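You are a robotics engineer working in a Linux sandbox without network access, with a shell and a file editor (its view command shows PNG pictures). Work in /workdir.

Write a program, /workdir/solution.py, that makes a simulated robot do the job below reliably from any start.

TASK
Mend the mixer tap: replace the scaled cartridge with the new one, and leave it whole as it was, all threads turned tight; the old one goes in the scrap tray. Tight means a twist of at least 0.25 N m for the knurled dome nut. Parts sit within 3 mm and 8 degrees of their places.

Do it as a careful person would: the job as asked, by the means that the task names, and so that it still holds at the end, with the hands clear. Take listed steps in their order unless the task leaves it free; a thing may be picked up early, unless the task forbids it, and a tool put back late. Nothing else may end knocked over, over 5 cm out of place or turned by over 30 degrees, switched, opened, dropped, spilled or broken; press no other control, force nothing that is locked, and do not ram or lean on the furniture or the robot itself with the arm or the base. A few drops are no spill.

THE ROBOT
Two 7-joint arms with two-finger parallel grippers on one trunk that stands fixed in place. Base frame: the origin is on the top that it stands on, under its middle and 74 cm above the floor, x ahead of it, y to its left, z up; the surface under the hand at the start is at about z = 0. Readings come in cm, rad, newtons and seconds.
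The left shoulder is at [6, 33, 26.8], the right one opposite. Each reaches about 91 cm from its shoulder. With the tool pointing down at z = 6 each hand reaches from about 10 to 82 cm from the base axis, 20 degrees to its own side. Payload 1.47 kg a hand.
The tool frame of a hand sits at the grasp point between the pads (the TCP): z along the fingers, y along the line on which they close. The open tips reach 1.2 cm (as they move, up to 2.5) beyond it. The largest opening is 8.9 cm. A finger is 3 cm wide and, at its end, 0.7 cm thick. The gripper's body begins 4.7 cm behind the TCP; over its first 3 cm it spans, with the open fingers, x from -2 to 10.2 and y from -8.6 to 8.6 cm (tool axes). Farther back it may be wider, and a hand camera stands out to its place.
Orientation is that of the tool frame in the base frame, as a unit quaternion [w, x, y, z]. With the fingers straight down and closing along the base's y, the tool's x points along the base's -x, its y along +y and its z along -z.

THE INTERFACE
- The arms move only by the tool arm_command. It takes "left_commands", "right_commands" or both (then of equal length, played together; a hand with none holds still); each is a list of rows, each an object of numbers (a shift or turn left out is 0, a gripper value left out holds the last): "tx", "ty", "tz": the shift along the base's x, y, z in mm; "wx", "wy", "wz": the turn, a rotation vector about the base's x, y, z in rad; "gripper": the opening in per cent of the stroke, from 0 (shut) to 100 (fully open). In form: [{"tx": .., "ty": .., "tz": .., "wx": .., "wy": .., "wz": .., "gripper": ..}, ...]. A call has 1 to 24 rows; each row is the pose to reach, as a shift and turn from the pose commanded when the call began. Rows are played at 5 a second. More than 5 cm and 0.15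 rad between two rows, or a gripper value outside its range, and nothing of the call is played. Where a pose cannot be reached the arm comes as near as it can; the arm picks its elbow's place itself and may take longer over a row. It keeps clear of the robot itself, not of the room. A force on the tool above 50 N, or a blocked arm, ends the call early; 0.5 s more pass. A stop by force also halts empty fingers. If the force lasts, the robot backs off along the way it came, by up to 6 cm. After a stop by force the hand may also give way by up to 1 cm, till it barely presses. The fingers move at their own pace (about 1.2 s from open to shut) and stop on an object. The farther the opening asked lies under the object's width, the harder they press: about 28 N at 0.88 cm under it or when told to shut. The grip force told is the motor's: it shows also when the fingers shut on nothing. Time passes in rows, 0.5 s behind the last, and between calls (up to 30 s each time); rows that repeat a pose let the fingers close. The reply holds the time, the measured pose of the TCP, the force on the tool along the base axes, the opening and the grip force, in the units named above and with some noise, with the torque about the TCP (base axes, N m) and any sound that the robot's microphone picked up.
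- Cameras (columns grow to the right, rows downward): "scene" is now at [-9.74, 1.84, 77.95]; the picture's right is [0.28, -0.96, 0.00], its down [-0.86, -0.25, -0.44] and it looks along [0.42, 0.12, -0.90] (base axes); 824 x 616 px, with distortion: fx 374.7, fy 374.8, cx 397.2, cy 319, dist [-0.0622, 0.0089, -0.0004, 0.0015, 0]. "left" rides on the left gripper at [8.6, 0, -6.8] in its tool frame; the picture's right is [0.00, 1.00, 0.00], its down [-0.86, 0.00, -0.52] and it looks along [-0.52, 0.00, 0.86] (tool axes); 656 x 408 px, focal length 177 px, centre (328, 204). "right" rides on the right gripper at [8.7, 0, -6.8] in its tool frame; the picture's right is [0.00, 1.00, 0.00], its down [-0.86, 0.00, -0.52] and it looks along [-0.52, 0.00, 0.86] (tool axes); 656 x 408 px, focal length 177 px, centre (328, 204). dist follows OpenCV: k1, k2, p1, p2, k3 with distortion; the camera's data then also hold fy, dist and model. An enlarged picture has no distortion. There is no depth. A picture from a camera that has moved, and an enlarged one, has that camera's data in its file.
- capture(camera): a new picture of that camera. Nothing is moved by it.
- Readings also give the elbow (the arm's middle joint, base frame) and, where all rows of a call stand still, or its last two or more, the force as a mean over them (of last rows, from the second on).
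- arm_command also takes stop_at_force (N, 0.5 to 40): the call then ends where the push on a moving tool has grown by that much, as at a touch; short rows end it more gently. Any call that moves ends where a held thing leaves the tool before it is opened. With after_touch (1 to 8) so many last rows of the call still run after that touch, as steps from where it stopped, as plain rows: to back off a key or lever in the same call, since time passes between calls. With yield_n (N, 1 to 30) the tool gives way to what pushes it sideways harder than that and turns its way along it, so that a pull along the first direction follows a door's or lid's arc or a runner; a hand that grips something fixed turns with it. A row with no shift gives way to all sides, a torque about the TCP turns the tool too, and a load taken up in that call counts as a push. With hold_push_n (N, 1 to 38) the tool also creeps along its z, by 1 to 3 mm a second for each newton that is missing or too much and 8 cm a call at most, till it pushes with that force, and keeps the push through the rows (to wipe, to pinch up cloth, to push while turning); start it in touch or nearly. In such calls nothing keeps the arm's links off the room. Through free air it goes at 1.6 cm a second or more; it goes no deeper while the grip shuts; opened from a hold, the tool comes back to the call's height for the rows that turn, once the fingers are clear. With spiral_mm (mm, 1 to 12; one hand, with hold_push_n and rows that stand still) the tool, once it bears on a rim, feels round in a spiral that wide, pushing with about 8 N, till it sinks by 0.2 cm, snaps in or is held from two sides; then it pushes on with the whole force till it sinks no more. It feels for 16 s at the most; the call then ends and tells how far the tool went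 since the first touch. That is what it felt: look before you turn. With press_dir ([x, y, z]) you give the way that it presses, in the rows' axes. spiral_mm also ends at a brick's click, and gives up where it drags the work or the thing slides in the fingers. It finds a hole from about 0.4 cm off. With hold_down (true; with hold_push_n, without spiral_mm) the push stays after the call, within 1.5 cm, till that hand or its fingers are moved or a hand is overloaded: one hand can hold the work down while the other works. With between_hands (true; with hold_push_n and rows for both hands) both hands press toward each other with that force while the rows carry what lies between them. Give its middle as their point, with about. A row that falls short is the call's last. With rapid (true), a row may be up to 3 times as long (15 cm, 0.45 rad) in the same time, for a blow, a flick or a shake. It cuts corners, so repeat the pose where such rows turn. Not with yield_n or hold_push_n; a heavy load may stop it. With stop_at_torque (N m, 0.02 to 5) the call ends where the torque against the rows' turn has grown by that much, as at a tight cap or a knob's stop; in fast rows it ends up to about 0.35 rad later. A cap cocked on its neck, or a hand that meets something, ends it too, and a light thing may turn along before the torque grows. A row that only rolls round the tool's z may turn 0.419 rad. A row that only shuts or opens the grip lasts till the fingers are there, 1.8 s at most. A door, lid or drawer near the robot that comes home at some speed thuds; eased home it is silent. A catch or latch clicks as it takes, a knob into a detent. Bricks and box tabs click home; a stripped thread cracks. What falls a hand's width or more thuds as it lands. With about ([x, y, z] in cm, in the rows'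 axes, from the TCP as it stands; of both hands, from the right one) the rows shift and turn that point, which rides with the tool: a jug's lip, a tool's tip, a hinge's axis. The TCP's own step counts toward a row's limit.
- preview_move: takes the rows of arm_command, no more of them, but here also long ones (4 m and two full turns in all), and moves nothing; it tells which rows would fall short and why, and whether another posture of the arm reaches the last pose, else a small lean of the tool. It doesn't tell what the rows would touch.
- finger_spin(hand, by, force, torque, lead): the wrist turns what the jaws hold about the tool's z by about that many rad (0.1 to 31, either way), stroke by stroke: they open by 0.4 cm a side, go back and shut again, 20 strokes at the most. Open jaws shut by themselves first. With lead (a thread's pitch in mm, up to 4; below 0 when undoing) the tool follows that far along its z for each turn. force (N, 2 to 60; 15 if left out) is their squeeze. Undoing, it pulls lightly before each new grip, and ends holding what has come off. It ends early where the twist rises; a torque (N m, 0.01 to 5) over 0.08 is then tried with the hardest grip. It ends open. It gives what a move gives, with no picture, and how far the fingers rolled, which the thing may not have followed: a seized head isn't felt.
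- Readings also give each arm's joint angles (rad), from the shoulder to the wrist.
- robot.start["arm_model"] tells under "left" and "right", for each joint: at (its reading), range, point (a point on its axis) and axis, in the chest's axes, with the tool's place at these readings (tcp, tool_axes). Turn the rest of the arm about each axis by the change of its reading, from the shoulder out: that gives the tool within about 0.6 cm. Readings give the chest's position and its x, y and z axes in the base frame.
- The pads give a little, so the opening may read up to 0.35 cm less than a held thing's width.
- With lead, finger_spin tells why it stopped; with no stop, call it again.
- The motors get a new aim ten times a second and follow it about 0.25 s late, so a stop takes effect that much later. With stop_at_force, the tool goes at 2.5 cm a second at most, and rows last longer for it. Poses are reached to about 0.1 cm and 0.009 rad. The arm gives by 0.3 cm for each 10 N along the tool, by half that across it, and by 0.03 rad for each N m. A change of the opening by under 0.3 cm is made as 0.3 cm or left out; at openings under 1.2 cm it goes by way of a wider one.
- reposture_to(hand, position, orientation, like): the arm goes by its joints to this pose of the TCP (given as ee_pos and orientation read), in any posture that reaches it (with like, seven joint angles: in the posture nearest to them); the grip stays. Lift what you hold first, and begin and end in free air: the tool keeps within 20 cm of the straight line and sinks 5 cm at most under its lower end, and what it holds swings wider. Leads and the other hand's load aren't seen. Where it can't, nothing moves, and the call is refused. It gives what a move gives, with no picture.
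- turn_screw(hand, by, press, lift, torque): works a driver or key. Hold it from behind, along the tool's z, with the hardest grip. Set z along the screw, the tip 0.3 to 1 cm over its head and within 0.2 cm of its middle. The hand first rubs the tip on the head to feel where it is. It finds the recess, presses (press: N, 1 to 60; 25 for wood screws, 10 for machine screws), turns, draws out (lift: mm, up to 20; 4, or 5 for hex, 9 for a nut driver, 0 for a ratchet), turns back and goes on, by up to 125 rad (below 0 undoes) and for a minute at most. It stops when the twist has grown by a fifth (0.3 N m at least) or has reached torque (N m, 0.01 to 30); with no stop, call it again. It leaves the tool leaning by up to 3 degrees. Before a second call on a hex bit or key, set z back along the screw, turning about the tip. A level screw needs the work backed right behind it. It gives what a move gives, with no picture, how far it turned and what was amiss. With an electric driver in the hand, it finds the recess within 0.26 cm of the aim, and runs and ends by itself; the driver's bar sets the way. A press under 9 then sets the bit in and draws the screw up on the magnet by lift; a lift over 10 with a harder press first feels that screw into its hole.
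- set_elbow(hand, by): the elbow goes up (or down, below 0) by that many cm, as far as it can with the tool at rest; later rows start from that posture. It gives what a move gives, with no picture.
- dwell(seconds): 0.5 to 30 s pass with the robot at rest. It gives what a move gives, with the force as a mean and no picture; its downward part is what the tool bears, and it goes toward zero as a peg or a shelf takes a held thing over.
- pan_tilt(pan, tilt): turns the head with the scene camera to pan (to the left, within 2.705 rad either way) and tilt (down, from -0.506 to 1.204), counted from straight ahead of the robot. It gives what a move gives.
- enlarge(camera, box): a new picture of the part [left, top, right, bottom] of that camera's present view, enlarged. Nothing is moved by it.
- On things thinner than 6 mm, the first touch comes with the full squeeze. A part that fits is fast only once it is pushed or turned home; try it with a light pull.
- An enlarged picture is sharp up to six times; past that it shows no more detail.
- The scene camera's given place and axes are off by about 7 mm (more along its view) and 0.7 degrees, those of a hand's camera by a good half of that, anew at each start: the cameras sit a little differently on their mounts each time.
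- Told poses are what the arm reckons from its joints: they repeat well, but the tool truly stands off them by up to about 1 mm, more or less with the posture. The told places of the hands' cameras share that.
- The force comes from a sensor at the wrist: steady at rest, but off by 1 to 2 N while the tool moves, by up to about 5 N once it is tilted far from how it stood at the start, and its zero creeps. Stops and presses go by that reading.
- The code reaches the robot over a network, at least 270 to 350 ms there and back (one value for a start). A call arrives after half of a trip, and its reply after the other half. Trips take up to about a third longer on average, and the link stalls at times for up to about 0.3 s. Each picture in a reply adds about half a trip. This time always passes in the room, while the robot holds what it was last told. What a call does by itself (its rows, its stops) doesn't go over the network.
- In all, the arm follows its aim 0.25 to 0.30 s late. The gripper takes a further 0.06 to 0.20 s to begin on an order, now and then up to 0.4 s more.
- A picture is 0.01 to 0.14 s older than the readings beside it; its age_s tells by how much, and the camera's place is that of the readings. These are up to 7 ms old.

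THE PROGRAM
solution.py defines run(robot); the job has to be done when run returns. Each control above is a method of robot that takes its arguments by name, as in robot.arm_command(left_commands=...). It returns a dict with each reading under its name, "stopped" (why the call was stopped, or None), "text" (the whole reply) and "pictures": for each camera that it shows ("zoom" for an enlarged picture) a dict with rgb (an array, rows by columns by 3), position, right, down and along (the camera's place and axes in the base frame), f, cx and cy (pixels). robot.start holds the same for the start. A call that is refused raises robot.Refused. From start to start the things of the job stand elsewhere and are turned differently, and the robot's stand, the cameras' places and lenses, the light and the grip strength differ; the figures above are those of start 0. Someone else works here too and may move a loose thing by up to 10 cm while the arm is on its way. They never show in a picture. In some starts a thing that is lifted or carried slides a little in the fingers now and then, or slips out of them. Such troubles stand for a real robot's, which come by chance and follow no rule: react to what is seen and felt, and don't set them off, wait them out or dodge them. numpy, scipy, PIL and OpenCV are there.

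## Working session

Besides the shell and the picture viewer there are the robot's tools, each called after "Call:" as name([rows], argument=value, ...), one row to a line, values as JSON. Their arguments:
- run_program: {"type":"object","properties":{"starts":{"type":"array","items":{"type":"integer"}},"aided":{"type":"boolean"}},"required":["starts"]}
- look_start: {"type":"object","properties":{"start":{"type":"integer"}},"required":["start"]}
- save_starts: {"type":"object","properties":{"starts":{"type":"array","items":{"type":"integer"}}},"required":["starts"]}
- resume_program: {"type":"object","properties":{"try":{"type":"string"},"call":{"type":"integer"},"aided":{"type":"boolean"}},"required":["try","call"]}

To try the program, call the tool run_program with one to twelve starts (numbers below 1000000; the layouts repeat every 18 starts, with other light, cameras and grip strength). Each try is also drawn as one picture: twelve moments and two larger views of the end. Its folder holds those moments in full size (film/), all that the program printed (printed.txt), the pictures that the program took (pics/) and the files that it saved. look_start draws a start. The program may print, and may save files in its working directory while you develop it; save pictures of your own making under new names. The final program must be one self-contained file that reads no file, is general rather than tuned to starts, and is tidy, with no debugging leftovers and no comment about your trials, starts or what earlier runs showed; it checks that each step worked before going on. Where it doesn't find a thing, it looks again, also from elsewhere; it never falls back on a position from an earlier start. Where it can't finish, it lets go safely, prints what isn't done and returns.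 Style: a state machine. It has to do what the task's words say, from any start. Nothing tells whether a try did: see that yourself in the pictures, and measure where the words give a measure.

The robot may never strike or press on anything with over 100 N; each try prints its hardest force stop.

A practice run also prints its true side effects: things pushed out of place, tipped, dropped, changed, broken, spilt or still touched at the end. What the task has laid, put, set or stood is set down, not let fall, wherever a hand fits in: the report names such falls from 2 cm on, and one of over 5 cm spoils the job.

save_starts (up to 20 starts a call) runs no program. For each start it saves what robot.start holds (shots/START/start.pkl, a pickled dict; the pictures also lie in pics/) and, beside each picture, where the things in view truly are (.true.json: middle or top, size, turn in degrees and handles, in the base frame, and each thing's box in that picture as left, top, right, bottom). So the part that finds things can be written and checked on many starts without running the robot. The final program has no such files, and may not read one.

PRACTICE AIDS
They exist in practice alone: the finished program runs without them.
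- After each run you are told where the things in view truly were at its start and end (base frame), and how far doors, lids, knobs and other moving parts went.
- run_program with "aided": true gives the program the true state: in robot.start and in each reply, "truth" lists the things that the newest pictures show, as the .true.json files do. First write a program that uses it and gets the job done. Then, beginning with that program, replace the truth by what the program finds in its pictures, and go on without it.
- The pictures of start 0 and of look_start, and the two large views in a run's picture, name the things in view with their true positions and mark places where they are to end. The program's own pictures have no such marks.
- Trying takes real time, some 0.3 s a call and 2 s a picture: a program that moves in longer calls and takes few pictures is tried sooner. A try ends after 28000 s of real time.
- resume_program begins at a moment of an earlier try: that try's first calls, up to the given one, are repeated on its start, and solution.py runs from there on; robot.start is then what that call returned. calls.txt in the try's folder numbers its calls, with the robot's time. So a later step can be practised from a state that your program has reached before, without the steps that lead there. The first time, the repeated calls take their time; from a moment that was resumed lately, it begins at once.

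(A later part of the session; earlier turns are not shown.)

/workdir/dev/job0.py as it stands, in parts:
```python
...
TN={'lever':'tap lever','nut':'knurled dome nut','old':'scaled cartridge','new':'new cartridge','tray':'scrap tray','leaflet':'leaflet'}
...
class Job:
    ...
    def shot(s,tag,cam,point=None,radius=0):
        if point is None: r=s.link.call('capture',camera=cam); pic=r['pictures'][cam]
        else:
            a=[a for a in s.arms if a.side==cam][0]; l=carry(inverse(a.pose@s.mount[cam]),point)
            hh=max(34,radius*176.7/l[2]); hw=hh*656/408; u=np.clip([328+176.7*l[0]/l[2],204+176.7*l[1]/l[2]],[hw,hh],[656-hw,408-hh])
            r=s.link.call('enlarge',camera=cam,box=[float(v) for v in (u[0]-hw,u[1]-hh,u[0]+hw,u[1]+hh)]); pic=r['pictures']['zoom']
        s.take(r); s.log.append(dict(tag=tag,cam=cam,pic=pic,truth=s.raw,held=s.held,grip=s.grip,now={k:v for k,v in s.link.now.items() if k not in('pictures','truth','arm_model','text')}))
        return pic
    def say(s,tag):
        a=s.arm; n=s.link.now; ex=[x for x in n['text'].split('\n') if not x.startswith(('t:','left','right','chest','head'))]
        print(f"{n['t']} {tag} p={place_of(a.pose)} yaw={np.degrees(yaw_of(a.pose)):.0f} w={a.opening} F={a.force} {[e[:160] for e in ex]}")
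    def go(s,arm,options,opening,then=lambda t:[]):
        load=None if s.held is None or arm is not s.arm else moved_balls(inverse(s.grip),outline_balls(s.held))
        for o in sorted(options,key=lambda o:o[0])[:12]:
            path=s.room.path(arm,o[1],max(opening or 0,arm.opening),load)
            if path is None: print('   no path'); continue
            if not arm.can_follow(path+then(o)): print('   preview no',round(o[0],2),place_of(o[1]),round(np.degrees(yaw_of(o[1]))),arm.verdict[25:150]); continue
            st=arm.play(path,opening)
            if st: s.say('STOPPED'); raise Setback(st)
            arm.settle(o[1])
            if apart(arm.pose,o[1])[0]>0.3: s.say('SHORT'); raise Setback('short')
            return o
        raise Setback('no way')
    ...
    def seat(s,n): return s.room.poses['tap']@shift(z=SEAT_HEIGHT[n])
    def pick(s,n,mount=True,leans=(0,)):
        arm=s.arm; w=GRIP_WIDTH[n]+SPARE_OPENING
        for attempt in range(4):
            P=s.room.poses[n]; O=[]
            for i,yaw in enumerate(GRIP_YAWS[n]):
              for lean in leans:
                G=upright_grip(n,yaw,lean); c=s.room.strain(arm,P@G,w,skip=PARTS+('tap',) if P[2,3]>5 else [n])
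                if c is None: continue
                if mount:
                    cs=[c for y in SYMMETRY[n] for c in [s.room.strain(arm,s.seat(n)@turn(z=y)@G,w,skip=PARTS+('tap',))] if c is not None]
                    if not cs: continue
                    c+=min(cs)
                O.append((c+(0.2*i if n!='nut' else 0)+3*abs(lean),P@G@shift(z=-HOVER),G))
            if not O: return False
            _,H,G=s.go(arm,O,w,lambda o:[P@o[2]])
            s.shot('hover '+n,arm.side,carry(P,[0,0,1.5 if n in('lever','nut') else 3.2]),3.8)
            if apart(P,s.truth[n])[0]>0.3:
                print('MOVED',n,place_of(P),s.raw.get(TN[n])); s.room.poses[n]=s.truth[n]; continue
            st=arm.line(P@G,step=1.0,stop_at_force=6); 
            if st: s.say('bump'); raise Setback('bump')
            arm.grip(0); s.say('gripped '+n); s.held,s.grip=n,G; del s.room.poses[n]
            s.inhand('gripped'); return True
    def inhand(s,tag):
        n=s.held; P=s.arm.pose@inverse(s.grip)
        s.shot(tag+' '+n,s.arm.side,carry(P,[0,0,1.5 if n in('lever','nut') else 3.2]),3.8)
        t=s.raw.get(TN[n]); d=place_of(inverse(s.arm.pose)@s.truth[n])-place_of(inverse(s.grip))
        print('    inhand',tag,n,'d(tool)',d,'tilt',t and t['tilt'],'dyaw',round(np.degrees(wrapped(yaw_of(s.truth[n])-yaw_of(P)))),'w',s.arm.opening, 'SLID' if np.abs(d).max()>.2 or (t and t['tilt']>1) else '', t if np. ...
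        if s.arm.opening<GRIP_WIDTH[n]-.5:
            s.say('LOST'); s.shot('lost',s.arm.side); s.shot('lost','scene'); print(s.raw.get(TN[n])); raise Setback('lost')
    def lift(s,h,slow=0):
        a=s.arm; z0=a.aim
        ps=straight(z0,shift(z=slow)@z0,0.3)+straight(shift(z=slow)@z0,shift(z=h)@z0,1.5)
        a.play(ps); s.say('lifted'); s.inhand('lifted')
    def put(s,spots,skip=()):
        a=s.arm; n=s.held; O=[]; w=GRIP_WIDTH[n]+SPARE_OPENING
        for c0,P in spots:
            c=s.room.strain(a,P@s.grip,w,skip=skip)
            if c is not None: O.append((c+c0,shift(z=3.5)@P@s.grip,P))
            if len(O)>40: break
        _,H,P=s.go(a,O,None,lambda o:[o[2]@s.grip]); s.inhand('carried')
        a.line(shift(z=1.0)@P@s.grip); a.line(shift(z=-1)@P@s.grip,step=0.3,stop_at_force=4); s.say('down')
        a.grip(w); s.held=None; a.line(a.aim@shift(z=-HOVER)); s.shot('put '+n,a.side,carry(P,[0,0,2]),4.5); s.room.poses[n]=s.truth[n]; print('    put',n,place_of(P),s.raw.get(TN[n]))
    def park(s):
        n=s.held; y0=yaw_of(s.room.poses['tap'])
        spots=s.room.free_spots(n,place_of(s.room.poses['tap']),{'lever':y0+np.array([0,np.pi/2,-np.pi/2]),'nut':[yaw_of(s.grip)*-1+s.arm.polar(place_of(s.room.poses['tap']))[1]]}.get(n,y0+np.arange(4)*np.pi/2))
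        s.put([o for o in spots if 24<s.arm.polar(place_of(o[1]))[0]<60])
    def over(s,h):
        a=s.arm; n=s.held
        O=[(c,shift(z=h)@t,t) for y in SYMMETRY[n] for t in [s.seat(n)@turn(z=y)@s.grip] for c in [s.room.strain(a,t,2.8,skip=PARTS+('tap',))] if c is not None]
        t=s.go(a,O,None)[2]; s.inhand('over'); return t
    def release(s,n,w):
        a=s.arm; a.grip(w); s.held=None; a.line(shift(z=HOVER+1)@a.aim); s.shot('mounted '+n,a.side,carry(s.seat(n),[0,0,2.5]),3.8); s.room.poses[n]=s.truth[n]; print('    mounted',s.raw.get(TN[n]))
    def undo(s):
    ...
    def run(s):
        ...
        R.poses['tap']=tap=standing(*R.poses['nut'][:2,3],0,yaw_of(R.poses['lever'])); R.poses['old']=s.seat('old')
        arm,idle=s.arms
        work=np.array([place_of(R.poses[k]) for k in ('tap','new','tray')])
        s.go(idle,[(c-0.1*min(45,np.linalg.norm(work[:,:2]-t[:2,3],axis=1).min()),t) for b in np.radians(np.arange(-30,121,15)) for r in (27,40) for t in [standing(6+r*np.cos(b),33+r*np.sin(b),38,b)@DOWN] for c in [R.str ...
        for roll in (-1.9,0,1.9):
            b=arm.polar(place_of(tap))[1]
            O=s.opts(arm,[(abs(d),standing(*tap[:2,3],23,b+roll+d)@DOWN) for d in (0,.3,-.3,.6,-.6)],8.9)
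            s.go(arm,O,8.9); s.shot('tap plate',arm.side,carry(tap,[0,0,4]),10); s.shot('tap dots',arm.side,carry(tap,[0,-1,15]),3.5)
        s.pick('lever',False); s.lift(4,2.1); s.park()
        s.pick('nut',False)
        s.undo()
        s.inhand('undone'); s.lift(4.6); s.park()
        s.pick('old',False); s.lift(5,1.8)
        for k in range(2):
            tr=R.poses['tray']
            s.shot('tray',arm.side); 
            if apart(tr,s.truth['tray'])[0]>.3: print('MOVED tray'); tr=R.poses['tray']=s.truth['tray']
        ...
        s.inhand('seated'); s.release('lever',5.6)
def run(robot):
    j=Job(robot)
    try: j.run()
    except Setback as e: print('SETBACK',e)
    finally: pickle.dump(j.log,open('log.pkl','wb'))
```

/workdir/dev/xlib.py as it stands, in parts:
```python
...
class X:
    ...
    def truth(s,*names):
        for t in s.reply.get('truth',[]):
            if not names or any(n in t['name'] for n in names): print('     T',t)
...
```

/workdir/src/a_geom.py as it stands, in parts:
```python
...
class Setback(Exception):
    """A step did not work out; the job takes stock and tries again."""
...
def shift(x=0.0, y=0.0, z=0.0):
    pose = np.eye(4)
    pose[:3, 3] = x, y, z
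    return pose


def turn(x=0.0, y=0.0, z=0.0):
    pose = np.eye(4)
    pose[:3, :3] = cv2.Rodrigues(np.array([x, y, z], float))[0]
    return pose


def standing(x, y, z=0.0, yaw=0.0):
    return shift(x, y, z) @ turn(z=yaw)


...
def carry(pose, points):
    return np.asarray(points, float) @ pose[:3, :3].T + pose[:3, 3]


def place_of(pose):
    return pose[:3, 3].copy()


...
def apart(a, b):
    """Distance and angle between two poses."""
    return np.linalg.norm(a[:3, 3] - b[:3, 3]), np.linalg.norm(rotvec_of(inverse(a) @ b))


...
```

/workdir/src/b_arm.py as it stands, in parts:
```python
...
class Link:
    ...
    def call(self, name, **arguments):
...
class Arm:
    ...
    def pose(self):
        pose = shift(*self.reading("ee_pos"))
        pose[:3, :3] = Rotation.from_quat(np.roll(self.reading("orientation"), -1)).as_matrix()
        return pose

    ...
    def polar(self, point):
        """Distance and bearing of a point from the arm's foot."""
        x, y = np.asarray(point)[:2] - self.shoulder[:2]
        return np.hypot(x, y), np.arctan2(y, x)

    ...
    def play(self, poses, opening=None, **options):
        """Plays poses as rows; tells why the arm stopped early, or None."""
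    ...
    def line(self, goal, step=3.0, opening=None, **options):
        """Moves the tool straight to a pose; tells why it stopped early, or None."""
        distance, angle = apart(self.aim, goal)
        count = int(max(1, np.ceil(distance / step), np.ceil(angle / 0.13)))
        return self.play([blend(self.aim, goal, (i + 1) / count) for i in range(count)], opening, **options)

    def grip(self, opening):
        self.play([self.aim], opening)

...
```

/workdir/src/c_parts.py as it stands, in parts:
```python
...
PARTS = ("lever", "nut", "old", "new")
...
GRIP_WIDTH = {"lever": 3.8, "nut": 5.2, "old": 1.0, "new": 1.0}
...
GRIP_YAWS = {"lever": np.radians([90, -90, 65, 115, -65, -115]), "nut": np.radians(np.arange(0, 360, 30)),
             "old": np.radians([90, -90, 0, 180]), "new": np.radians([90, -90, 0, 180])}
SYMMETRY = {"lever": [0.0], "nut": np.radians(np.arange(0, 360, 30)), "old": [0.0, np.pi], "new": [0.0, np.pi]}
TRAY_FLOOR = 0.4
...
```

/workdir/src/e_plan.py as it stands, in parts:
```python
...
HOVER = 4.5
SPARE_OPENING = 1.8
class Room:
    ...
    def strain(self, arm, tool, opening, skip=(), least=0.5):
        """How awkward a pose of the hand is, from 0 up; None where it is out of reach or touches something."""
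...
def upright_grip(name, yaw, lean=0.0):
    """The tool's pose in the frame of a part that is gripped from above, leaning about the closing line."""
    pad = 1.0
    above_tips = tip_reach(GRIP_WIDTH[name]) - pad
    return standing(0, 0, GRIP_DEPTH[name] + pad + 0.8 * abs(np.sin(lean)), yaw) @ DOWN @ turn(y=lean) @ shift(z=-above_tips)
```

```bash
cd /workdir; cut -c1-250 runs/013_start3/printed.txt | head -50; echo -----; cut -c1-250 runs/013_start14/printed.txt | head -50
```

```text
found ['lever', 'nut', 'new', 'tray', 'leaflet'] [ 85.91  87.1   82.36  72.    89.16 101.24 106.42]
58.8 gripped lever p=[22.99 14.94 15.11] yaw=90 w=3.8 F=[0.1 0.3 0.2] []
    inhand gripped lever d(tool) [ 0.01  0.01 -0.03] tilt 0 dyaw 0 w 3.8  
61.8 lifted p=[22.98 14.92 19.15] yaw=90 w=3.8 F=[ 0.   0.4 -1.3] ['heard: pop']
    inhand lifted lever d(tool) [0.13 0.02 0.01] tilt 0 dyaw 0 w 3.8  
    inhand carried lever d(tool) [0.04 0.1  0.02] tilt 0 dyaw 0 w 3.8  
71.5 down p=[ 5.01 15.03  2.67] yaw=0 w=3.8 F=[-0.1  0.   0.6] ["stopped in row 6 (right hand): the force on the tool changed by as much as was asked; the commanded pose now lies on the row's line, as far along as the tool go"]
    put lever [ 5. 15.  0.] {'name': 'tap lever', 'centre': [1.7, 15.0, 1.7], 'size': [3.8, 10.7, 3.4], 'yaw': -90.0, 'tilt': 0, 'foot_top_z': [0.0, 3.4]}
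83.7 gripped nut p=[22.97 14.98 12.23] yaw=60 w=5.28 F=[0.1 0.4 0.4] []
    inhand gripped nut d(tool) [0.04 0.02 0.06] tilt 0 dyaw 0 w 5.28  
86.3 stroke 2.8 M=[ 0.14  0.17 -0.01] p=[23.01 15.01 12.27] yaw=-141 w=5.28 F=[0.5 2.7 0.7] []
88.0 pull p=[23.01 15.01 12.27] yaw=-141 w=5.28 F=[0.2 1.7 0.1] ["stopped in row 4 (right hand): the force on the tool changed by as much as was asked; the commanded pose now lies on the row's line, as far along as the tool go"]
100.7 stroke 8.0 M=[-0.11 -0.08 -0.05] p=[22.97 14.98 12.35] yaw=-140 w=5.28 F=[ 0.  -1.6  3.3] []
102.4 pull p=[22.97 14.98 12.35] yaw=-141 w=5.28 F=[ 0.5 -0.1 -0.2] ["stopped in row 5 (right hand): the force on the tool changed by as much as was asked; the commanded pose now lies on the row's line, as far along as the tool go"]
113.8 stroke 13.2 M=[-0.06  0.02 -0.04] p=[23.02 15.   12.41] yaw=-140 w=5.24 F=[-0.9 -1.1  2.5] []
115.6 pull p=[23.02 15.   12.41] yaw=-141 w=5.24 F=[0.  0.1 0.1] ["stopped in row 5 (right hand): the force on the tool changed by as much as was asked; the commanded pose now lies on the row's line, as far along as the tool go"]
128.0 stroke 18.4 M=[-0.02 -0.01 -0.04] p=[22.98 15.   12.61] yaw=-140 w=5.24 F=[-0.5 -1.6  2.9] []
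129.9 pull p=[22.98 15.   12.61] yaw=-140 w=5.24 F=[ 0.1 -0.2 -0.1] ["stopped in row 6 (right hand): the force on the tool changed by as much as was asked; the commanded pose now lies on the row's line, as far along as the tool go"]
141.3 stroke 23.6 M=[-0.03  0.03 -0.02] p=[22.97 14.99 12.74] yaw=-140 w=5.28 F=[-1.6 -1.5  2.9] []
143.2 pull p=[22.97 14.99 12.74] yaw=-141 w=5.28 F=[-0.8  0.4 -0.2] ["stopped in row 6 (right hand): the force on the tool changed by as much as was asked; the commanded pose now lies on the row's line, as far along as the tool go"]
155.8 stroke 28.8 M=[-0.07  0.05 -0.02] p=[23.01 15.01 12.8 ] yaw=-140 w=5.28 F=[-0.2  0.3  2.8] []
158.6 pull p=[22.99 15.02 13.63] yaw=-140 w=5.28 F=[ 0.2  0.3 -1.2] []
    inhand undone nut d(tool) [ 0.01 -0.02 -0.04] tilt 0 dyaw 50 w 5.28  
160.6 lifted p=[22.94 14.98 18.27] yaw=-140 w=5.28 F=[-0.1  0.2 -1.2] []
    inhand lifted nut d(tool) [-0.06 -0.03  0.  ] tilt 0 dyaw 50 w 5.28  
    inhand carried nut d(tool) [-0.03 -0.01 -0.04] tilt 0 dyaw 50 w 5.28  
173.5 down p=[35.06  1.05  2.58] yaw=71 w=5.28 F=[ 0.4  0.5 -1.2] ["stopped in row 6 (right hand): the force on the tool changed by as much as was asked; the commanded pose now lies on the row's line, as far along as the tool go"]
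    put nut [35.  1.  0.] {'name': 'knurled dome nut', 'centre': [35.0, 1.0, 1.3], 'size': [5.2, 5.2, 2.6], 'yaw': 61.0, 'tilt': 0, 'foot_top_z': [0.0, 2.6]}
185.9 gripped old p=[22.97 15.02 14.65] yaw=90 w=1.0 F=[0.4 0.3 0.4] []
    inhand gripped old d(tool) [-0.    0.03 -0.  ] tilt 0 dyaw 0 w 1.0  
189.0 lifted p=[23.02 15.01 19.68] yaw=90 w=1.0 F=[ 0.2  0.2 -0.5] []
    inhand lifted old d(tool) [ 0.01 -0.02  0.03] tilt 0 dyaw 0 w 1.0  
    inhand carried old d(tool) [ 0.05 -0.03 -0.01] tilt 0 dyaw 0 w 1.0  
199.0 down p=[ 29.22 -13.88   7.32] yaw=30 w=1.0 F=[0.2 0.5 0.3] ["stopped in row 6 (right hand): the force on the tool changed by as much as was asked; the commanded pose now lies on the row's line, as far along as the tool go"]
    put old [ 29.2 -13.9   0.4] {'name': 'scaled cartridge', 'centre': [29.2, -13.9, 3.7], 'size': [4.0, 3.5, 6.5], 'yaw': -60.0, 'tilt': 0, 'foot_top_z': [0.4, 6.9]}
    tray now {'name': 'scrap tray', 'centre': [29.2, -13.9, 1.5], 'size': [13.0, 11.0, 3.0], 'yaw': -87.0, 'tilt': 0, 'foot_top_z': [0.0, 3.0]}
RELOCATE
214.3 gripped new p=[16.02 23.76  7.11] yaw=20 w=1.0 F=[0.3 0.  0.4] []
    inhand gripped new d(tool) [-0.02  0.02  0.01] tilt 0 dyaw 0 w 1.0  
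215.9 lifted p=[16.1  23.78 10.21] yaw=20 w=1.0 F=[0.3 0.2 0. ] []
    inhand lifted new d(tool) [-0.    0.04  0.01] tilt 0 dyaw 0 w 1.0  
    inhand carried new d(tool) [0.02 0.01 0.  ] tilt 0 dyaw 0 w 1.0  
225.0 down p=[13.35 -6.94  7.07] yaw=-0 w=1.0 F=[0.5 0.1 1. ] ["stopped in row 6 (right hand): the force on the tool changed by as much as was asked; the commanded pose now lies on the row's line, as far along as the tool go"]
    put new [13. -7.  0.] {'name': 'new cartridge', 'centre': [13.0, -6.9, 3.3], 'size': [4.0, 3.5, 6.5], 'yaw': -90.0, 'tilt': 0, 'foot_top_z': [0.0, 6.5]}
235.4 gripped new p=[13.01 -6.96  6.93] yaw=-0 w=1.0 F=[0.3 0.2 0.3] []
    inhand gripped new d(tool) [ 0.    0.04 -0.02] tilt 0 dyaw 0 w 1.0  
237.0 lifted p=[13.02 -6.88  9.95] yaw=-0 w=1.0 F=[ 0.4  0.3 -0.6] []
    inhand lifted new d(tool) [-0.01  0.02 -0.  ] tilt 0 dyaw 0 w 1.0  
    inhand over new d(tool) [0.06 0.07 0.01] tilt 0 dyaw 0 w 1.0  
246.3 touch dz=1.94 p=[23.02 15.05 16.59] yaw=90 w=1.0 F=[0.4 0.5 0.2] ["stopped in row 10 (right hand): the force on the tool changed by as much as was asked; the commanded pose now lies on the row's line, as far along as the tool g"]
-----
found ['lever', 'nut', 'new', 'tray', 'leaflet'] [ 97.23 103.92 105.3   99.5   90.8   75.92  57.28]
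   no path
   no path
   no path
49.8 gripped lever p=[ 26.88 -15.59  15.1 ] yaw=135 w=3.81 F=[ 0.  -0.1  0.6] []
    inhand gripped lever d(tool) [ 0.03  0.   -0.04] tilt 0 dyaw 0 w 3.81  
53.1 lifted p=[ 26.87 -15.58  19.21] yaw=135 w=3.81 F=[ 0.1  0.2 -1.1] ['heard: pop']
    inhand lifted lever d(tool) [ 0.01  0.   -0.03] tilt 0 dyaw 0 w 3.81  
    inhand carried lever d(tool) [ 0.1   0.09 -0.09] tilt 0 dyaw 0 w 3.81  
65.3 down p=[18.88  2.53  2.66] yaw=45 w=3.81 F=[0.1 0.  0.4] ["stopped in row 6 (right hand): the force on the tool changed by as much as was asked; the commanded pose now lies on the row's line, as far along as the tool go"]
    put lever [18.9  2.5  0. ] {'name': 'tap lever', 'centre': [16.5, 0.1, 1.7], 'size': [3.8, 10.7, 3.4], 'yaw': -45.0, 'tilt': 0, 'foot_top_z': [0.0, 3.4]}
79.5 gripped nut p=[ 26.9  -15.51  12.19] yaw=45 w=5.19 F=[0.1 0.5 0.3] []
    inhand gripped nut d(tool) [ 0.01 -0.    0.02] tilt 0 dyaw 0 w 5.19  
82.3 stroke 2.5 M=[-0.45  0.11 -0.04] p=[ 26.78 -15.57  12.26] yaw=-171 w=5.19 F=[-4.3 -2.5  5.7] []
84.2 pull p=[ 26.78 -15.58  12.25] yaw=-171 w=5.19 F=[-1.8 -1.9  1.3] ["stopped in row 5 (right hand): the force on the tool changed by as much as was asked; the commanded pose now lies on the row's line, as far along as the tool go"]
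98.1 stroke 7.7 M=[-0.2  -0.02  0.05] p=[ 26.94 -15.53  12.39] yaw=-171 w=5.28 F=[ 1.5 -0.9  3. ] []
100.0 pull p=[ 26.93 -15.53  12.38] yaw=-171 w=5.25 F=[-0.5 -1.5  1.2] ["stopped in row 5 (right hand): the force on the tool changed by as much as was asked; the commanded pose now lies on the row's line, as far along as the tool go"]
111.8 stroke 12.9 M=[ 0.2   0.09 -0.05] p=[ 26.96 -15.54  12.48] yaw=-171 w=5.28 F=[-0.2 -3.1  3.6] []
113.6 pull p=[ 26.96 -15.54  12.47] yaw=-171 w=5.28 F=[-0.7 -1.3  1.5] ["stopped in row 5 (right hand): the force on the tool changed by as much as was asked; the commanded pose now lies on the row's line, as far along as the tool go"]
125.7 stroke 18.1 M=[ 0.14  0.03 -0.03] p=[ 26.99 -15.54  12.61] yaw=-171 w=5.28 F=[ 2.2 -4.9  4.4] []
127.3 pull p=[ 26.98 -15.54  12.6 ] yaw=-171 w=5.28 F=[ 1.6 -2.1  1.2] ["stopped in row 4 (right hand): the force on the tool changed by as much as was asked; the commanded pose now lies on the row's line, as far along as the tool go"]
140.7 stroke 23.3 M=[-0.3  -0.01  0.03] p=[ 26.89 -15.54  12.79] yaw=-171 w=5.25 F=[-2.7 -1.4  7.3] []
142.6 pull p=[ 26.88 -15.54  12.78] yaw=-171 w=5.25 F=[-1.6  0.3  1.2] ["stopped in row 5 (right hand): the force on the tool changed by as much as was asked; the commanded pose now lies on the row's line, as far along as the tool go"]
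155.2 stroke 28.5 M=[-0.01  0.04 -0.02] p=[ 26.98 -15.46  12.78] yaw=-171 w=5.28 F=[ 0.6 -1.2  2.6] []
158.1 pull p=[ 26.92 -15.47  13.71] yaw=-171 w=5.28 F=[ 0.3 -0.1 -1. ] []
    inhand undone nut d(tool) [ 0.12 -0.01  0.05] tilt 0 dyaw 50 w 5.28  
160.3 lifted p=[ 26.89 -15.46  18.25] yaw=-171 w=5.28 F=[ 0.2  0.3 -1.1] []
    inhand lifted nut d(tool) [ 0.09 -0.02 -0.01] tilt 0 dyaw 50 w 5.28  
    inhand carried nut d(tool) [ 0.15 -0.04 -0.04] tilt 0 dyaw 50 w 5.28  
174.1 down p=[24.9  12.55  2.5 ] yaw=40 w=5.28 F=[0.  0.4 0.2] ["stopped in row 6 (right hand): the force on the tool changed by as much as was asked; the commanded pose now lies on the row's line, as far along as the tool go"]
    put nut [24.9 12.5  0. ] {'name': 'knurled dome nut', 'centre': [25.0, 12.6, 1.3], 'size': [5.2, 5.2, 2.6], 'yaw': 90.0, 'tilt': 0, 'foot_top_z': [0.0, 2.6]}
189.0 gripped old p=[ 26.86 -15.52  14.61] yaw=135 w=0.99 F=[-0.8 -0.7  0.3] []
    inhand gripped old d(tool) [-0.    0.04 -0.04] tilt 0 dyaw 0 w 0.99  
192.2 lifted p=[ 26.94 -15.51  19.62] yaw=135 w=0.99 F=[ 0.2  0.1 -0.4] []
    inhand lifted old d(tool) [ 0.04 -0.02 -0.03] tilt 0 dyaw 0 w 0.99  
    inhand carried old d(tool) [ 0.08  0.   -0.02] tilt 0 dyaw 0 w 0.99  
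204.9 down p=[ 44.69 -34.48   7.29] yaw=-30 w=0.99 F=[0.  0.1 0.5] ["stopped in row 6 (right hand): the force on the tool changed by as much as was asked; the commanded pose now lies on the row's line, as far along as the tool go"]
    put old [ 44.7 -34.5   0.4] {'name': 'scaled cartridge', 'centre': [44.8, -34.6, 3.7], 'size': [4.0, 3.5, 6.5], 'yaw': -120.0, 'tilt': 0, 'foot_top_z': [0.4, 6.9]}
    tray now {'name': 'scrap tray', 'centre': [44.7, -34.5, 1.5], 'size': [13.0, 11.0, 3.0], 'yaw': -51.0, 'tilt': 0, 'foot_top_z': [0.0, 3.0]}
RELOCATE
216.8 gripped new p=[ 19.33 -40.24   7.19] yaw=11 w=0.99 F=[0.8 0.3 0.9] []
    inhand gripped new d(tool) [-0.   -0.    0.05] tilt 0 dyaw 0 w 0.99  
218.6 lifted p=[ 19.25 -40.27  10.19] yaw=11 w=0.99 F=[ 0.2  0.2 -0.7] []
    inhand lifted new d(tool) [-0.   -0.02  0.05] tilt 0 dyaw 0 w 0.99  
    inhand carried new d(tool) [ 0.   -0.05  0.04] tilt 0 dyaw 0 w 0.99  
228.3 down p=[ 29.48 -42.12   7.18] yaw=-45 w=0.99 F=[0.2 0.5 0.4] ["stopped in row 5 (right hand): the force on the tool changed by as much as was asked; the commanded pose now lies on the row's line, as far along as the tool go"]
    put new [ 28.9 -41.5   0. ] {'name': 'new cartridge', 'centre': [28.9, -41.5, 3.3], 'size': [4.0, 3.5, 6.5], 'yaw': 45.0, 'tilt': 0, 'foot_top_z': [0.0, 6.5]}
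239.1 gripped new p=[ 28.88 -41.46   7.  ] yaw=-45 w=0.99 F=[0.1 0.2 0.1] []
    inhand gripped new d(tool) [ 0.05 -0.    0.05] tilt 0 dyaw 0 w 0.99  
240.9 lifted p=[ 28.89 -41.43   9.94] yaw=-45 w=0.99 F=[ 0.3  0.3 -0.6] []
```

View /workdir/runs/013_start3/film.png

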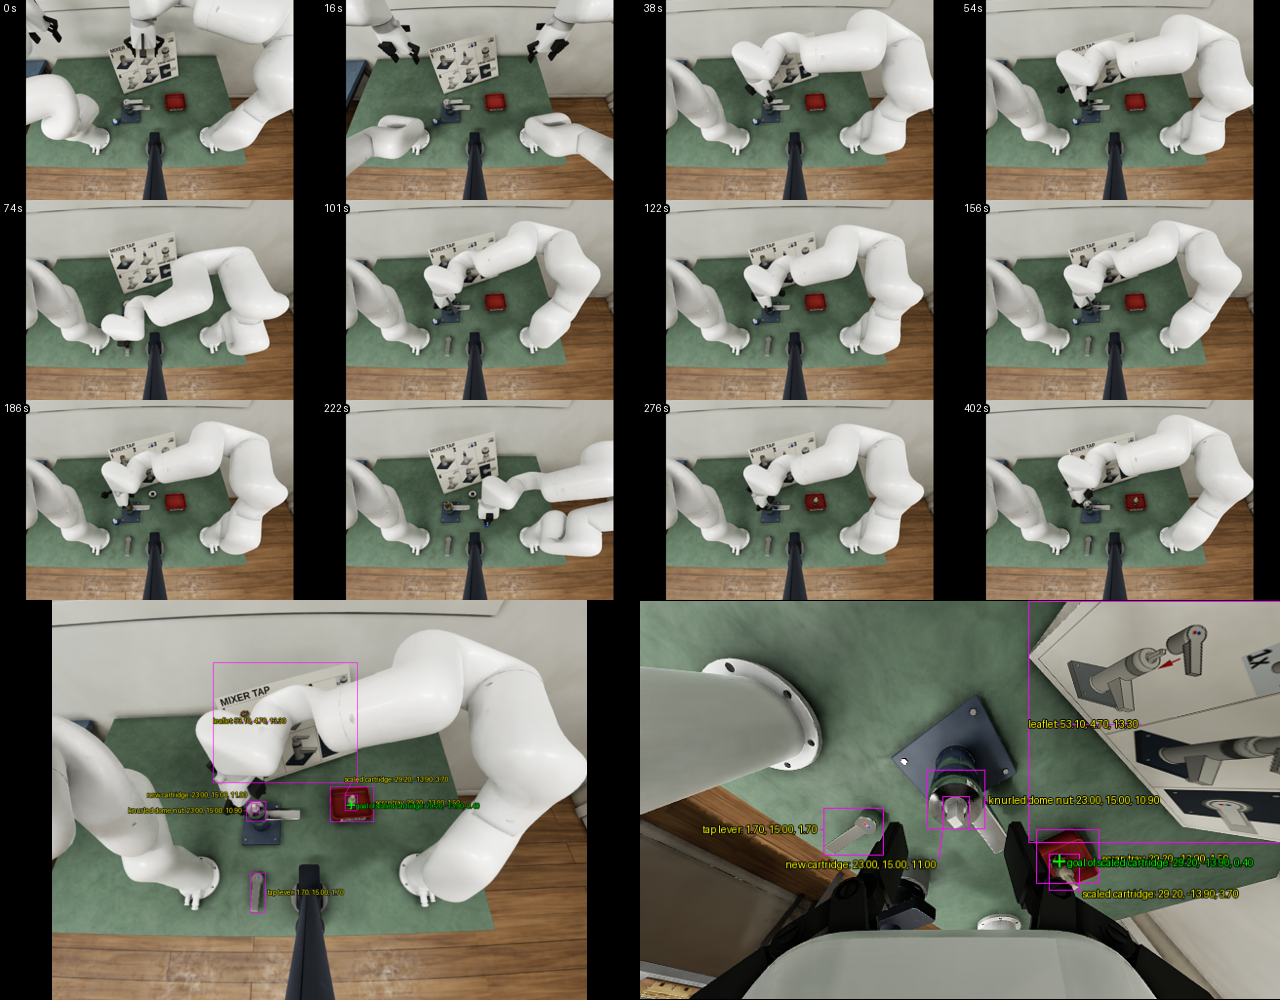

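```bash
cd /workdir
python3 - <<'E'
import pickle,cv2,numpy as np
for r in ('013_start3','013_start14'):
    log=pickle.load(open(f'runs/{r}/log.pkl','rb'))
    print(r,[(i,e['tag']) for i,e in enumerate(log)])
E
cat > dev/lm.py <<'E'
# montage of log entries: lm.py out cols width run:idx,idx ...
import sys,pickle,cv2,numpy as np
out,cols,w=sys.argv[1],int(sys.argv[2]),int(sys.argv[3]); ims=[]
for a in sys.argv[4:]:
    r,ix=a.split(':'); log=pickle.load(open(f'runs/{r}/log.pkl','rb'))
    sel=[int(k) for k in ix.split(',')] if ix[0].isdigit() else [i for i,e in enumerate(log) if any(x in e['tag'] for x in ix.split(','))]
    for k in sel:
        i=np.ascontiguousarray(log[k]['pic']['rgb'][...,::-1]); i=cv2.resize(i,(w,int(w*i.shape[0]/i.shape[1])),interpolation=cv2.INTER_AREA if i.shape[1]>w else cv2.INTER_CUBIC)
        cv2.putText(i,f"{r} {k} {log[k]['tag']}",(3,12),cv2.FONT_HERSHEY_SIMPLEX,0.42,(0,255,255),1); ims.append(i)
h=max(i.shape[0] for i in ims); ims=[np.pad(i,((0,h-i.shape[0]),(0,0),(0,0))) for i in ims]
while len(ims)%cols: ims.append(np.zeros_like(ims[0]))
cv2.imwrite(out,np.vstack([np.hstack(ims[k:k+cols]) for k in range(0,len(ims),cols)]))
E
python3 dev/lm.py dev/m.png 3 656 013_start3:hover,put,over
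```

```text
013_start3 [(0, 'survey'), (1, 'survey'), (2, 'survey'), (3, 'tap plate'), (4, 'tap dots'), (5, 'tap plate'), (6, 'tap dots'), (7, 'tap plate'), (8, 'tap dots'), (9, 'hover lever'), (10, 'gripped lever'), (11, 'lifted lever'), (12, 'carried lever'), (13, 'put lever'), (14, 'hover nut'), (15, 'gripped nut'), (16, 'undone nut'), (17, 'lifted nut'), (18, 'carried nut'), (19, 'put nut'), (20, 'hover old'), (21, 'gripped old'), (22, 'lifted old'), (23, 'tray'), (24, 'tray'), (25, 'carried old'), (26, 'put old'), (27, 'hover new'), (28, 'gripped new'), (29, 'lifted new'), (30, 'carried new'), (31, 'put new'), (32, 'hover new'), (33, 'gripped new'), (34, 'lifted new'), (35, 'over new'), (36, 'seated new'), (37, 'mounted new'), (38, 'hover nut'), (39, 'gripped nut'), (40, 'lifted nut'), (41, 'over nut'), (42, 'spun'), (43, 'spun'), (44, 'spun'), (45, 'mounted nut')]
013_start14 [(0, 'survey'), (1, 'survey'), (2, 'survey'), (3, 'tap plate'), (4, 'tap dots'), (5, 'tap plate'), (6, 'tap dots'), (7, 'tap plate'), (8, 'tap dots'), (9, 'hover lever'), (10, 'gripped lever'), (11, 'lifted lever'), (12, 'carried lever'), (13, 'put lever'), (14, 'hover nut'), (15, 'gripped nut'), (16, 'undone nut'), (17, 'lifted nut'), (18, 'carried nut'), (19, 'put nut'), (20, 'hover old'), (21, 'gripped old'), (22, 'lifted old'), (23, 'tray'), (24, 'tray'), (25, 'carried old'), (26, 'put old'), (27, 'hover new'), (28, 'gripped new'), (29, 'lifted new'), (30, 'carried new'), (31, 'put new'), (32, 'hover new'), (33, 'gripped new'), (34, 'lifted new'), (35, 'over new'), (36, 'seated new'), (37, 'mounted new'), (38, 'hover nut')]
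```

View /workdir/dev/m.png

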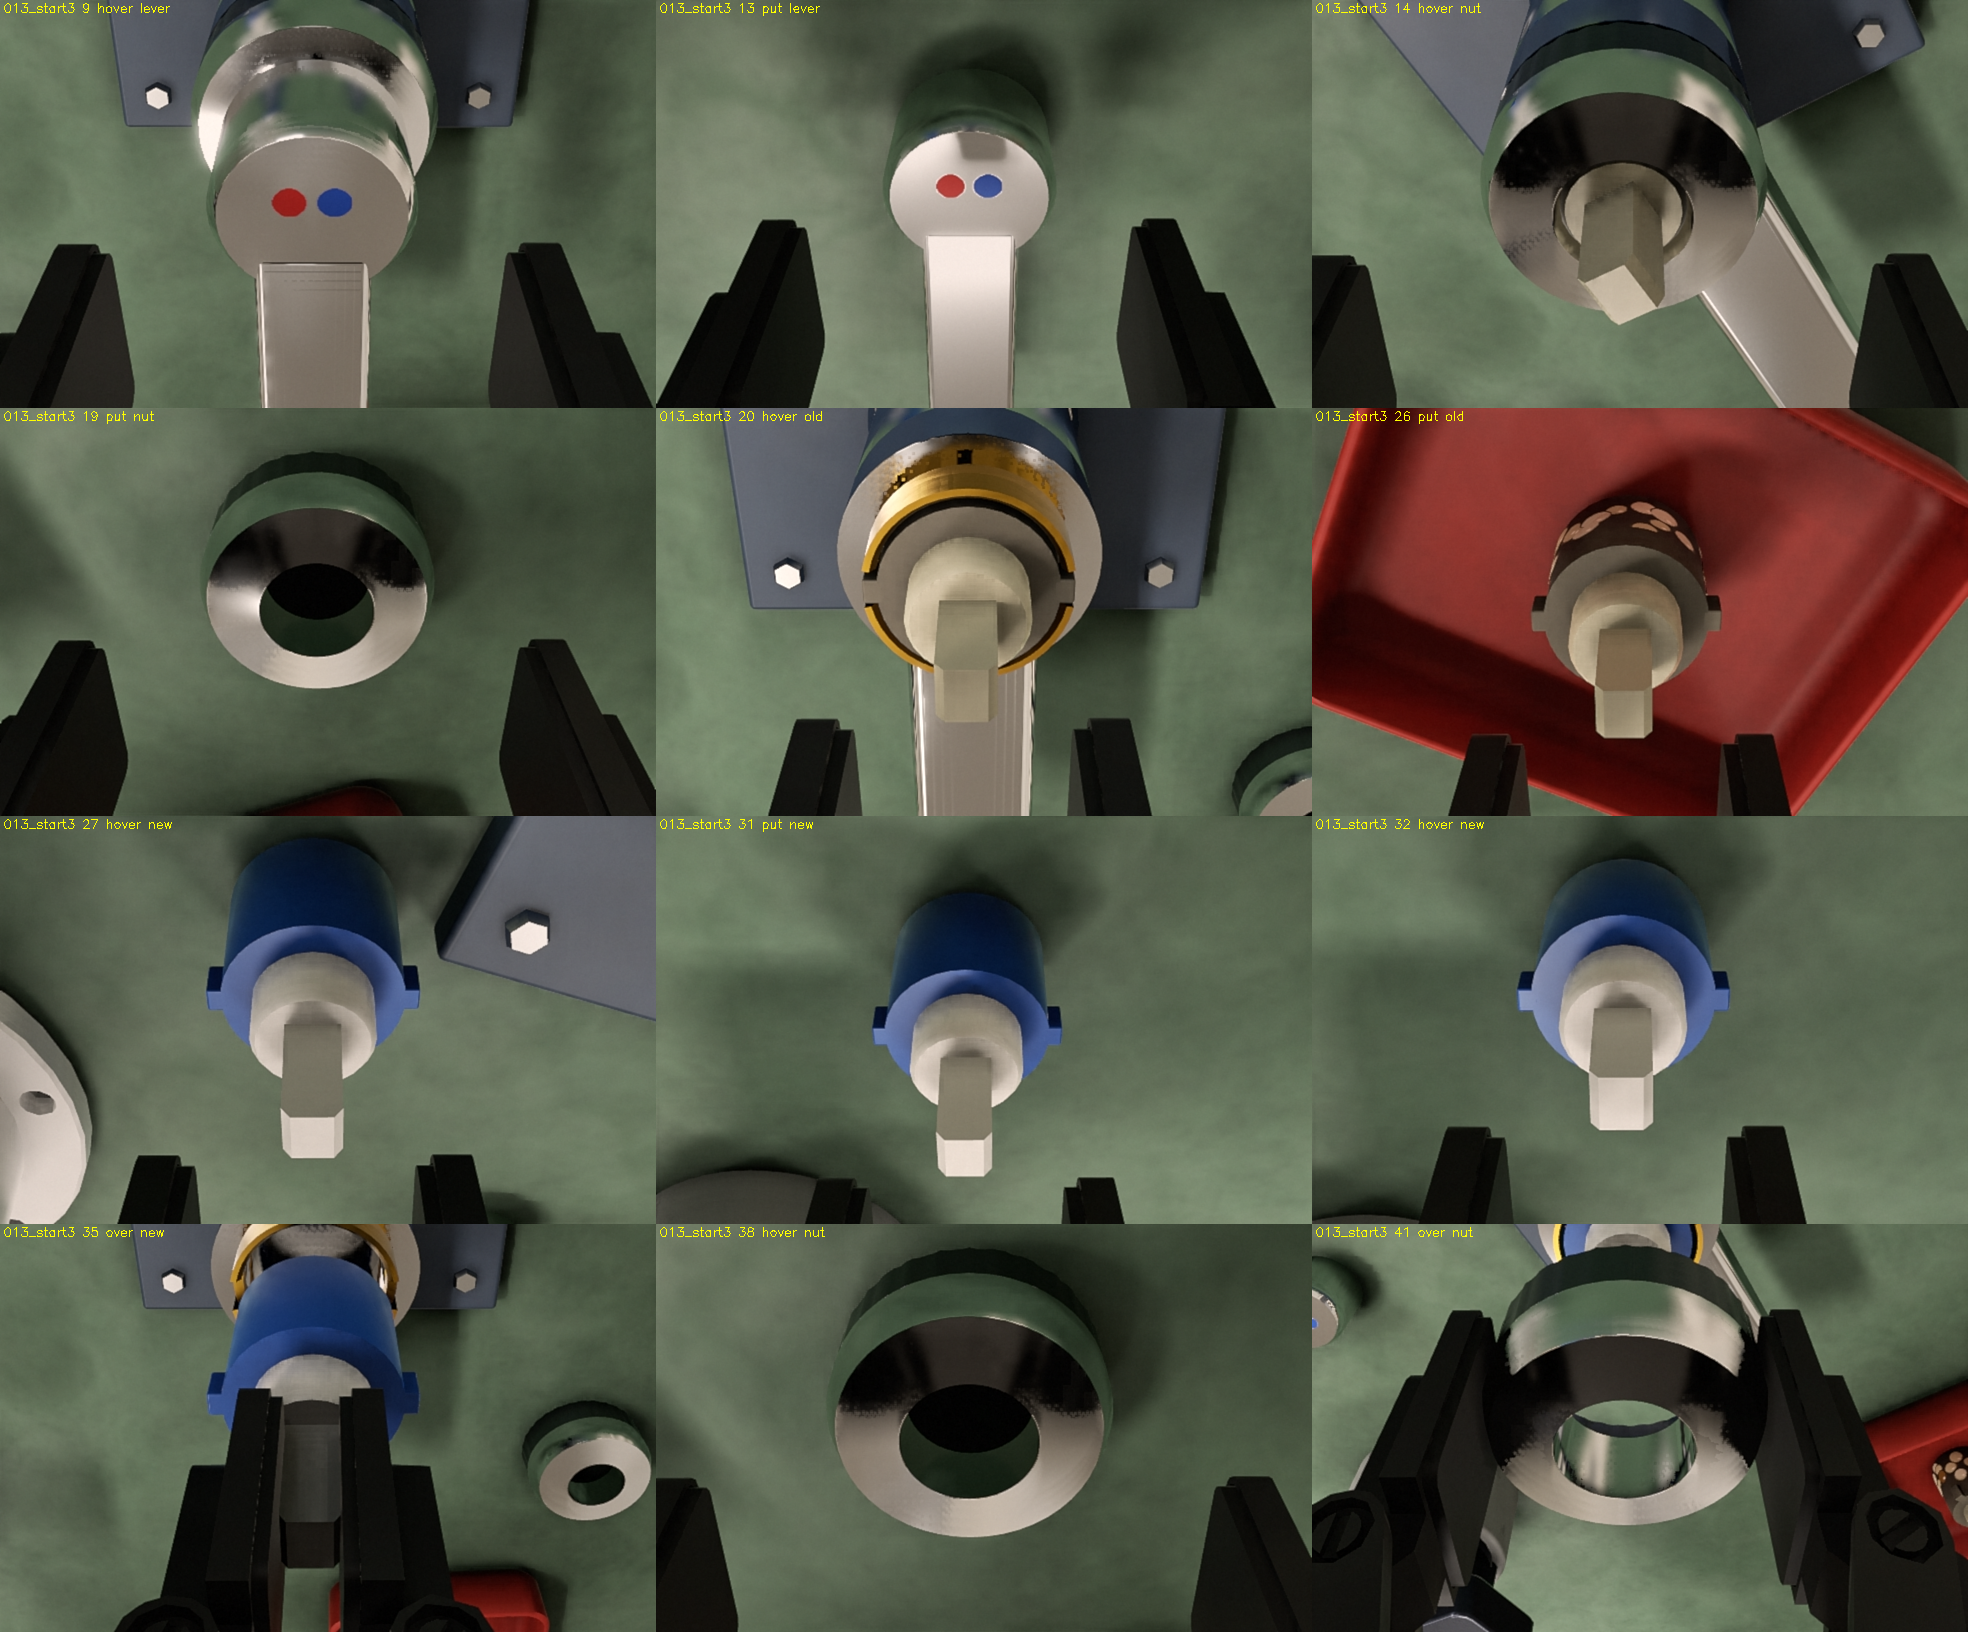

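```bash
cd /workdir && python3 - <<'E'
s=open('dev/job0.py').read()
a=s.index("    def pick(s,n,"); b=s.index("    def inhand(s,tag):")
s=s[:a]+'''    def pick(s,n,targets=None,leans=(0,),skip=()):
        arm=s.arm; w=GRIP_WIDTH[n]+SPARE_OPENING
        for attempt in range(4):
            P=s.room.poses[n]; O=[]
            for i,yaw in enumerate(GRIP_YAWS[n]):
              for lean in leans:
                G=upright_grip(n,yaw,lean); c=s.room.strain(arm,P@G,w,skip=PARTS+('tap',) if P[2,3]>5 else [n])
                if c is None: continue
                if targets is not None:
                    cs=[]
                    for c0,T in targets:
                        c1=s.room.strain(arm,T@G,w,skip=skip)
                        if c1 is not None: cs.append(c0+c1)
                        if len(cs)>3: break
                    if not cs: continue
                    c+=min(cs)
                O.append((c+(0.2*i if n!='nut' else 0)+3*abs(lean),P@G@shift(z=-HOVER),G))
            if not O: return False
            try: _,H,G=s.go(arm,O,w,lambda o:[P@o[2]])
            except Setback as e: print('pick',e); return False
            s.shot('wide '+n,arm.side)
            s.shot('hover '+n,arm.side,carry(P,[0,0,1.5 if n in('lever','nut') else 3.2]),3.8)
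            if apart(P,s.truth[n])[0]>0.3:
                print('MOVED',n,place_of(P),s.raw.get(TN[n])); s.room.poses[n]=s.truth[n]; s.shot('moved','scene'); continue
            st=arm.line(P@G,step=1.0,stop_at_force=6); 
            if st: s.say('bump'); raise Setback('bump')
            arm.grip(0); s.say('gripped '+n); s.held,s.grip=n,G; del s.room.poses[n]
            s.inhand('gripped'); return True
    def fetch(s,n):
        T=[(0,s.seat(n)@turn(z=y)) for y in SYMMETRY[n]]
        for k in range(3):
            if s.pick(n,T,skip=PARTS+('tap',)): return
            print('RELOCATE',n)
            if not s.pick(n,None,leans=(0,-.25,.25,-.45,.45,-.6,.6)): raise Setback('cannot pick '+n)
            s.lift(3); s.park()
        raise Setback('fetch')
    def press(s,force,t):
        a=s.arm; a.play([a.aim]*3); zero=a.force
        a.line(shift(z=-.3)@t,step=0.3,stop_at_force=5); s.say(f'touch dz={a.pose[2,3]-t[2,3]:.2f}')
        for k in range(25):
            felt=a.force-zero
            if felt[2]>force: break
            a.play([shift(*0.012*felt[:2],-np.clip(0.03*(force+2-felt[2]),0.05,0.3))@a.aim]*3); print(f'      push dz={a.pose[2,3]-t[2,3]:.2f} xy={a.pose[:2,3]-t[:2,3]} F={a.force-zero}',[x for x in s.link.now['text'].split('\\n') if 'heard' in x or 'stopped' in x])
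        a.play([a.pose]*3); s.say('eased')
'''+s[b:]
s=s.replace("s.say('LOST'); s.shot('lost',s.arm.side); s.shot('lost','scene'); print(s.raw.get(TN[n])); raise Setback('lost')","s.say('LOST'); s.link.call('dwell',seconds=2); s.shot('lost',s.arm.side); s.shot('lost','scene'); print(s.raw.get(TN[n])); raise Setback('lost')")
s=s.replace("if st: s.say('STOPPED'); raise Setback(st)","if st:\n                s.say('STOPPED')\n                if s.held: s.inhand('stopped')\n                raise Setback(st)")
s=s.replace("s.put([o for o in spots if 24<s.arm.polar(place_of(o[1]))[0]<60])","s.put([o for o in spots if 24<s.arm.polar(place_of(o[1]))[0]<60 and o[1][0,3]>16 and s.room.arms[1].polar(place_of(o[1]))[0]>20])")
a=s.index("        s.pick('lever',False)"); b=s.index("def run(robot):")
s=s[:a]+'''        s.pick('lever'); s.lift(4,2.1); s.park()
        s.pick('nut')
        s.undo()
        s.inhand('undone'); s.lift(4.6); s.park()
        def tray_spots():
            tr=R.poses['tray']
            return sorted([(0.3*np.hypot(x,y),standing(*carry(tr,[x,y,TRAY_FLOOR]),yaw)) for x in (0,-2,2,-3.4,3.4) for y in (0,-2.4,2.4) for yaw in np.arange(6)*np.pi/3],key=lambda o:o[0])
        if not s.pick('old',tray_spots(),skip=['tray']): 
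            print('LEANING old'); s.pick('old',tray_spots(),skip=['tray'],leans=(-.25,.25,-.45,.45))
        s.lift(5,1.8)
        for k in range(3):
            if s.put(tray_spots(),skip=['tray'],watch='tray'): break
        print('    tray now',s.raw.get('scrap tray'))
        s.fetch('new'); s.lift(3); t=s.over(4.2); s.press(25,t)
        s.inhand('seated'); s.release('new',2.8)
        s.fetch('nut'); s.lift(3); t=s.over(5.6)
        arm.line(shift(z=-.3)@t,step=0.4,stop_at_force=4); s.say(f'touch dz={arm.pose[2,3]-t[2,3]:.2f}')
        for i in range(6):
            r=s.link.call('finger_spin',hand=arm.side,by=31,force=40,lead=1.5,torque=0.45); arm.aim=arm.pose; s.say(f'spin dz={arm.pose[2,3]-t[2,3]:.2f}')
            s.shot('spun',arm.side,carry(s.seat('nut'),[0,0,1.5]),3.8); print('      ',s.raw.get(TN['nut']))
            if r['stopped']: break
        s.release('nut',7)
        s.fetch('lever'); s.lift(3); t=s.over(2.8); s.press(36,t)
        s.inhand('seated')
        st=arm.line(shift(z=.3)@arm.aim,step=0.1,stop_at_force=3); s.say('tug'); 
        s.release('lever',5.6); print('DONE')
'''+s[b:]
s=s.replace("def put(s,spots,skip=()):","def put(s,spots,skip=(),watch=None):")
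s=s.replace("_,H,P=s.go(a,O,None,lambda o:[o[2]@s.grip]); s.inhand('carried')","""_,H,P=s.go(a,O,None,lambda o:[o[2]@s.grip]); s.inhand('carried'); s.shot('wide carried '+n,a.side)
        for k in s.room.poses:
            if k in s.truth and k!='old' and apart(s.room.poses[k],s.truth[k])[0]>.5:
                print('MOVED (seen on put)',k,place_of(s.room.poses[k]),s.raw.get(TN[k])); s.room.poses[k]=s.truth[k]
                if k==watch: return False""")
s=s.replace("print('    put',n,place_of(P),s.raw.get(TN[n]))","print('    put',n,place_of(P),s.raw.get(TN[n])); return True")
s=s.replace("{[e[:160] for e in ex]}","{[e[:100] for e in ex]}")
s=s.replace("    except Setback as e: print('SETBACK',e)","    except Exception as e:\n        import traceback; print('SETBACK',traceback.format_exc()[-500:])")
s=s.replace("    finally: pickle.dump(j.log,open('log.pkl','wb'))","    finally: pickle.dump(j.log,open('log.pkl','wb')); print('\\n'*1500)")
open('dev/job0.py','w').write(s)
E
cat src/a_geom.py src/b_arm.py src/c_parts.py src/d_vision.py src/e_plan.py dev/job0.py > solution.py; python3 -c "import ast;ast.parse(open('solution.py').read())"; df -h . | tail -1; du -sh runs
```

```text
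/dev/vda        252G  1.9G   80G   3% /
347M	runs
```

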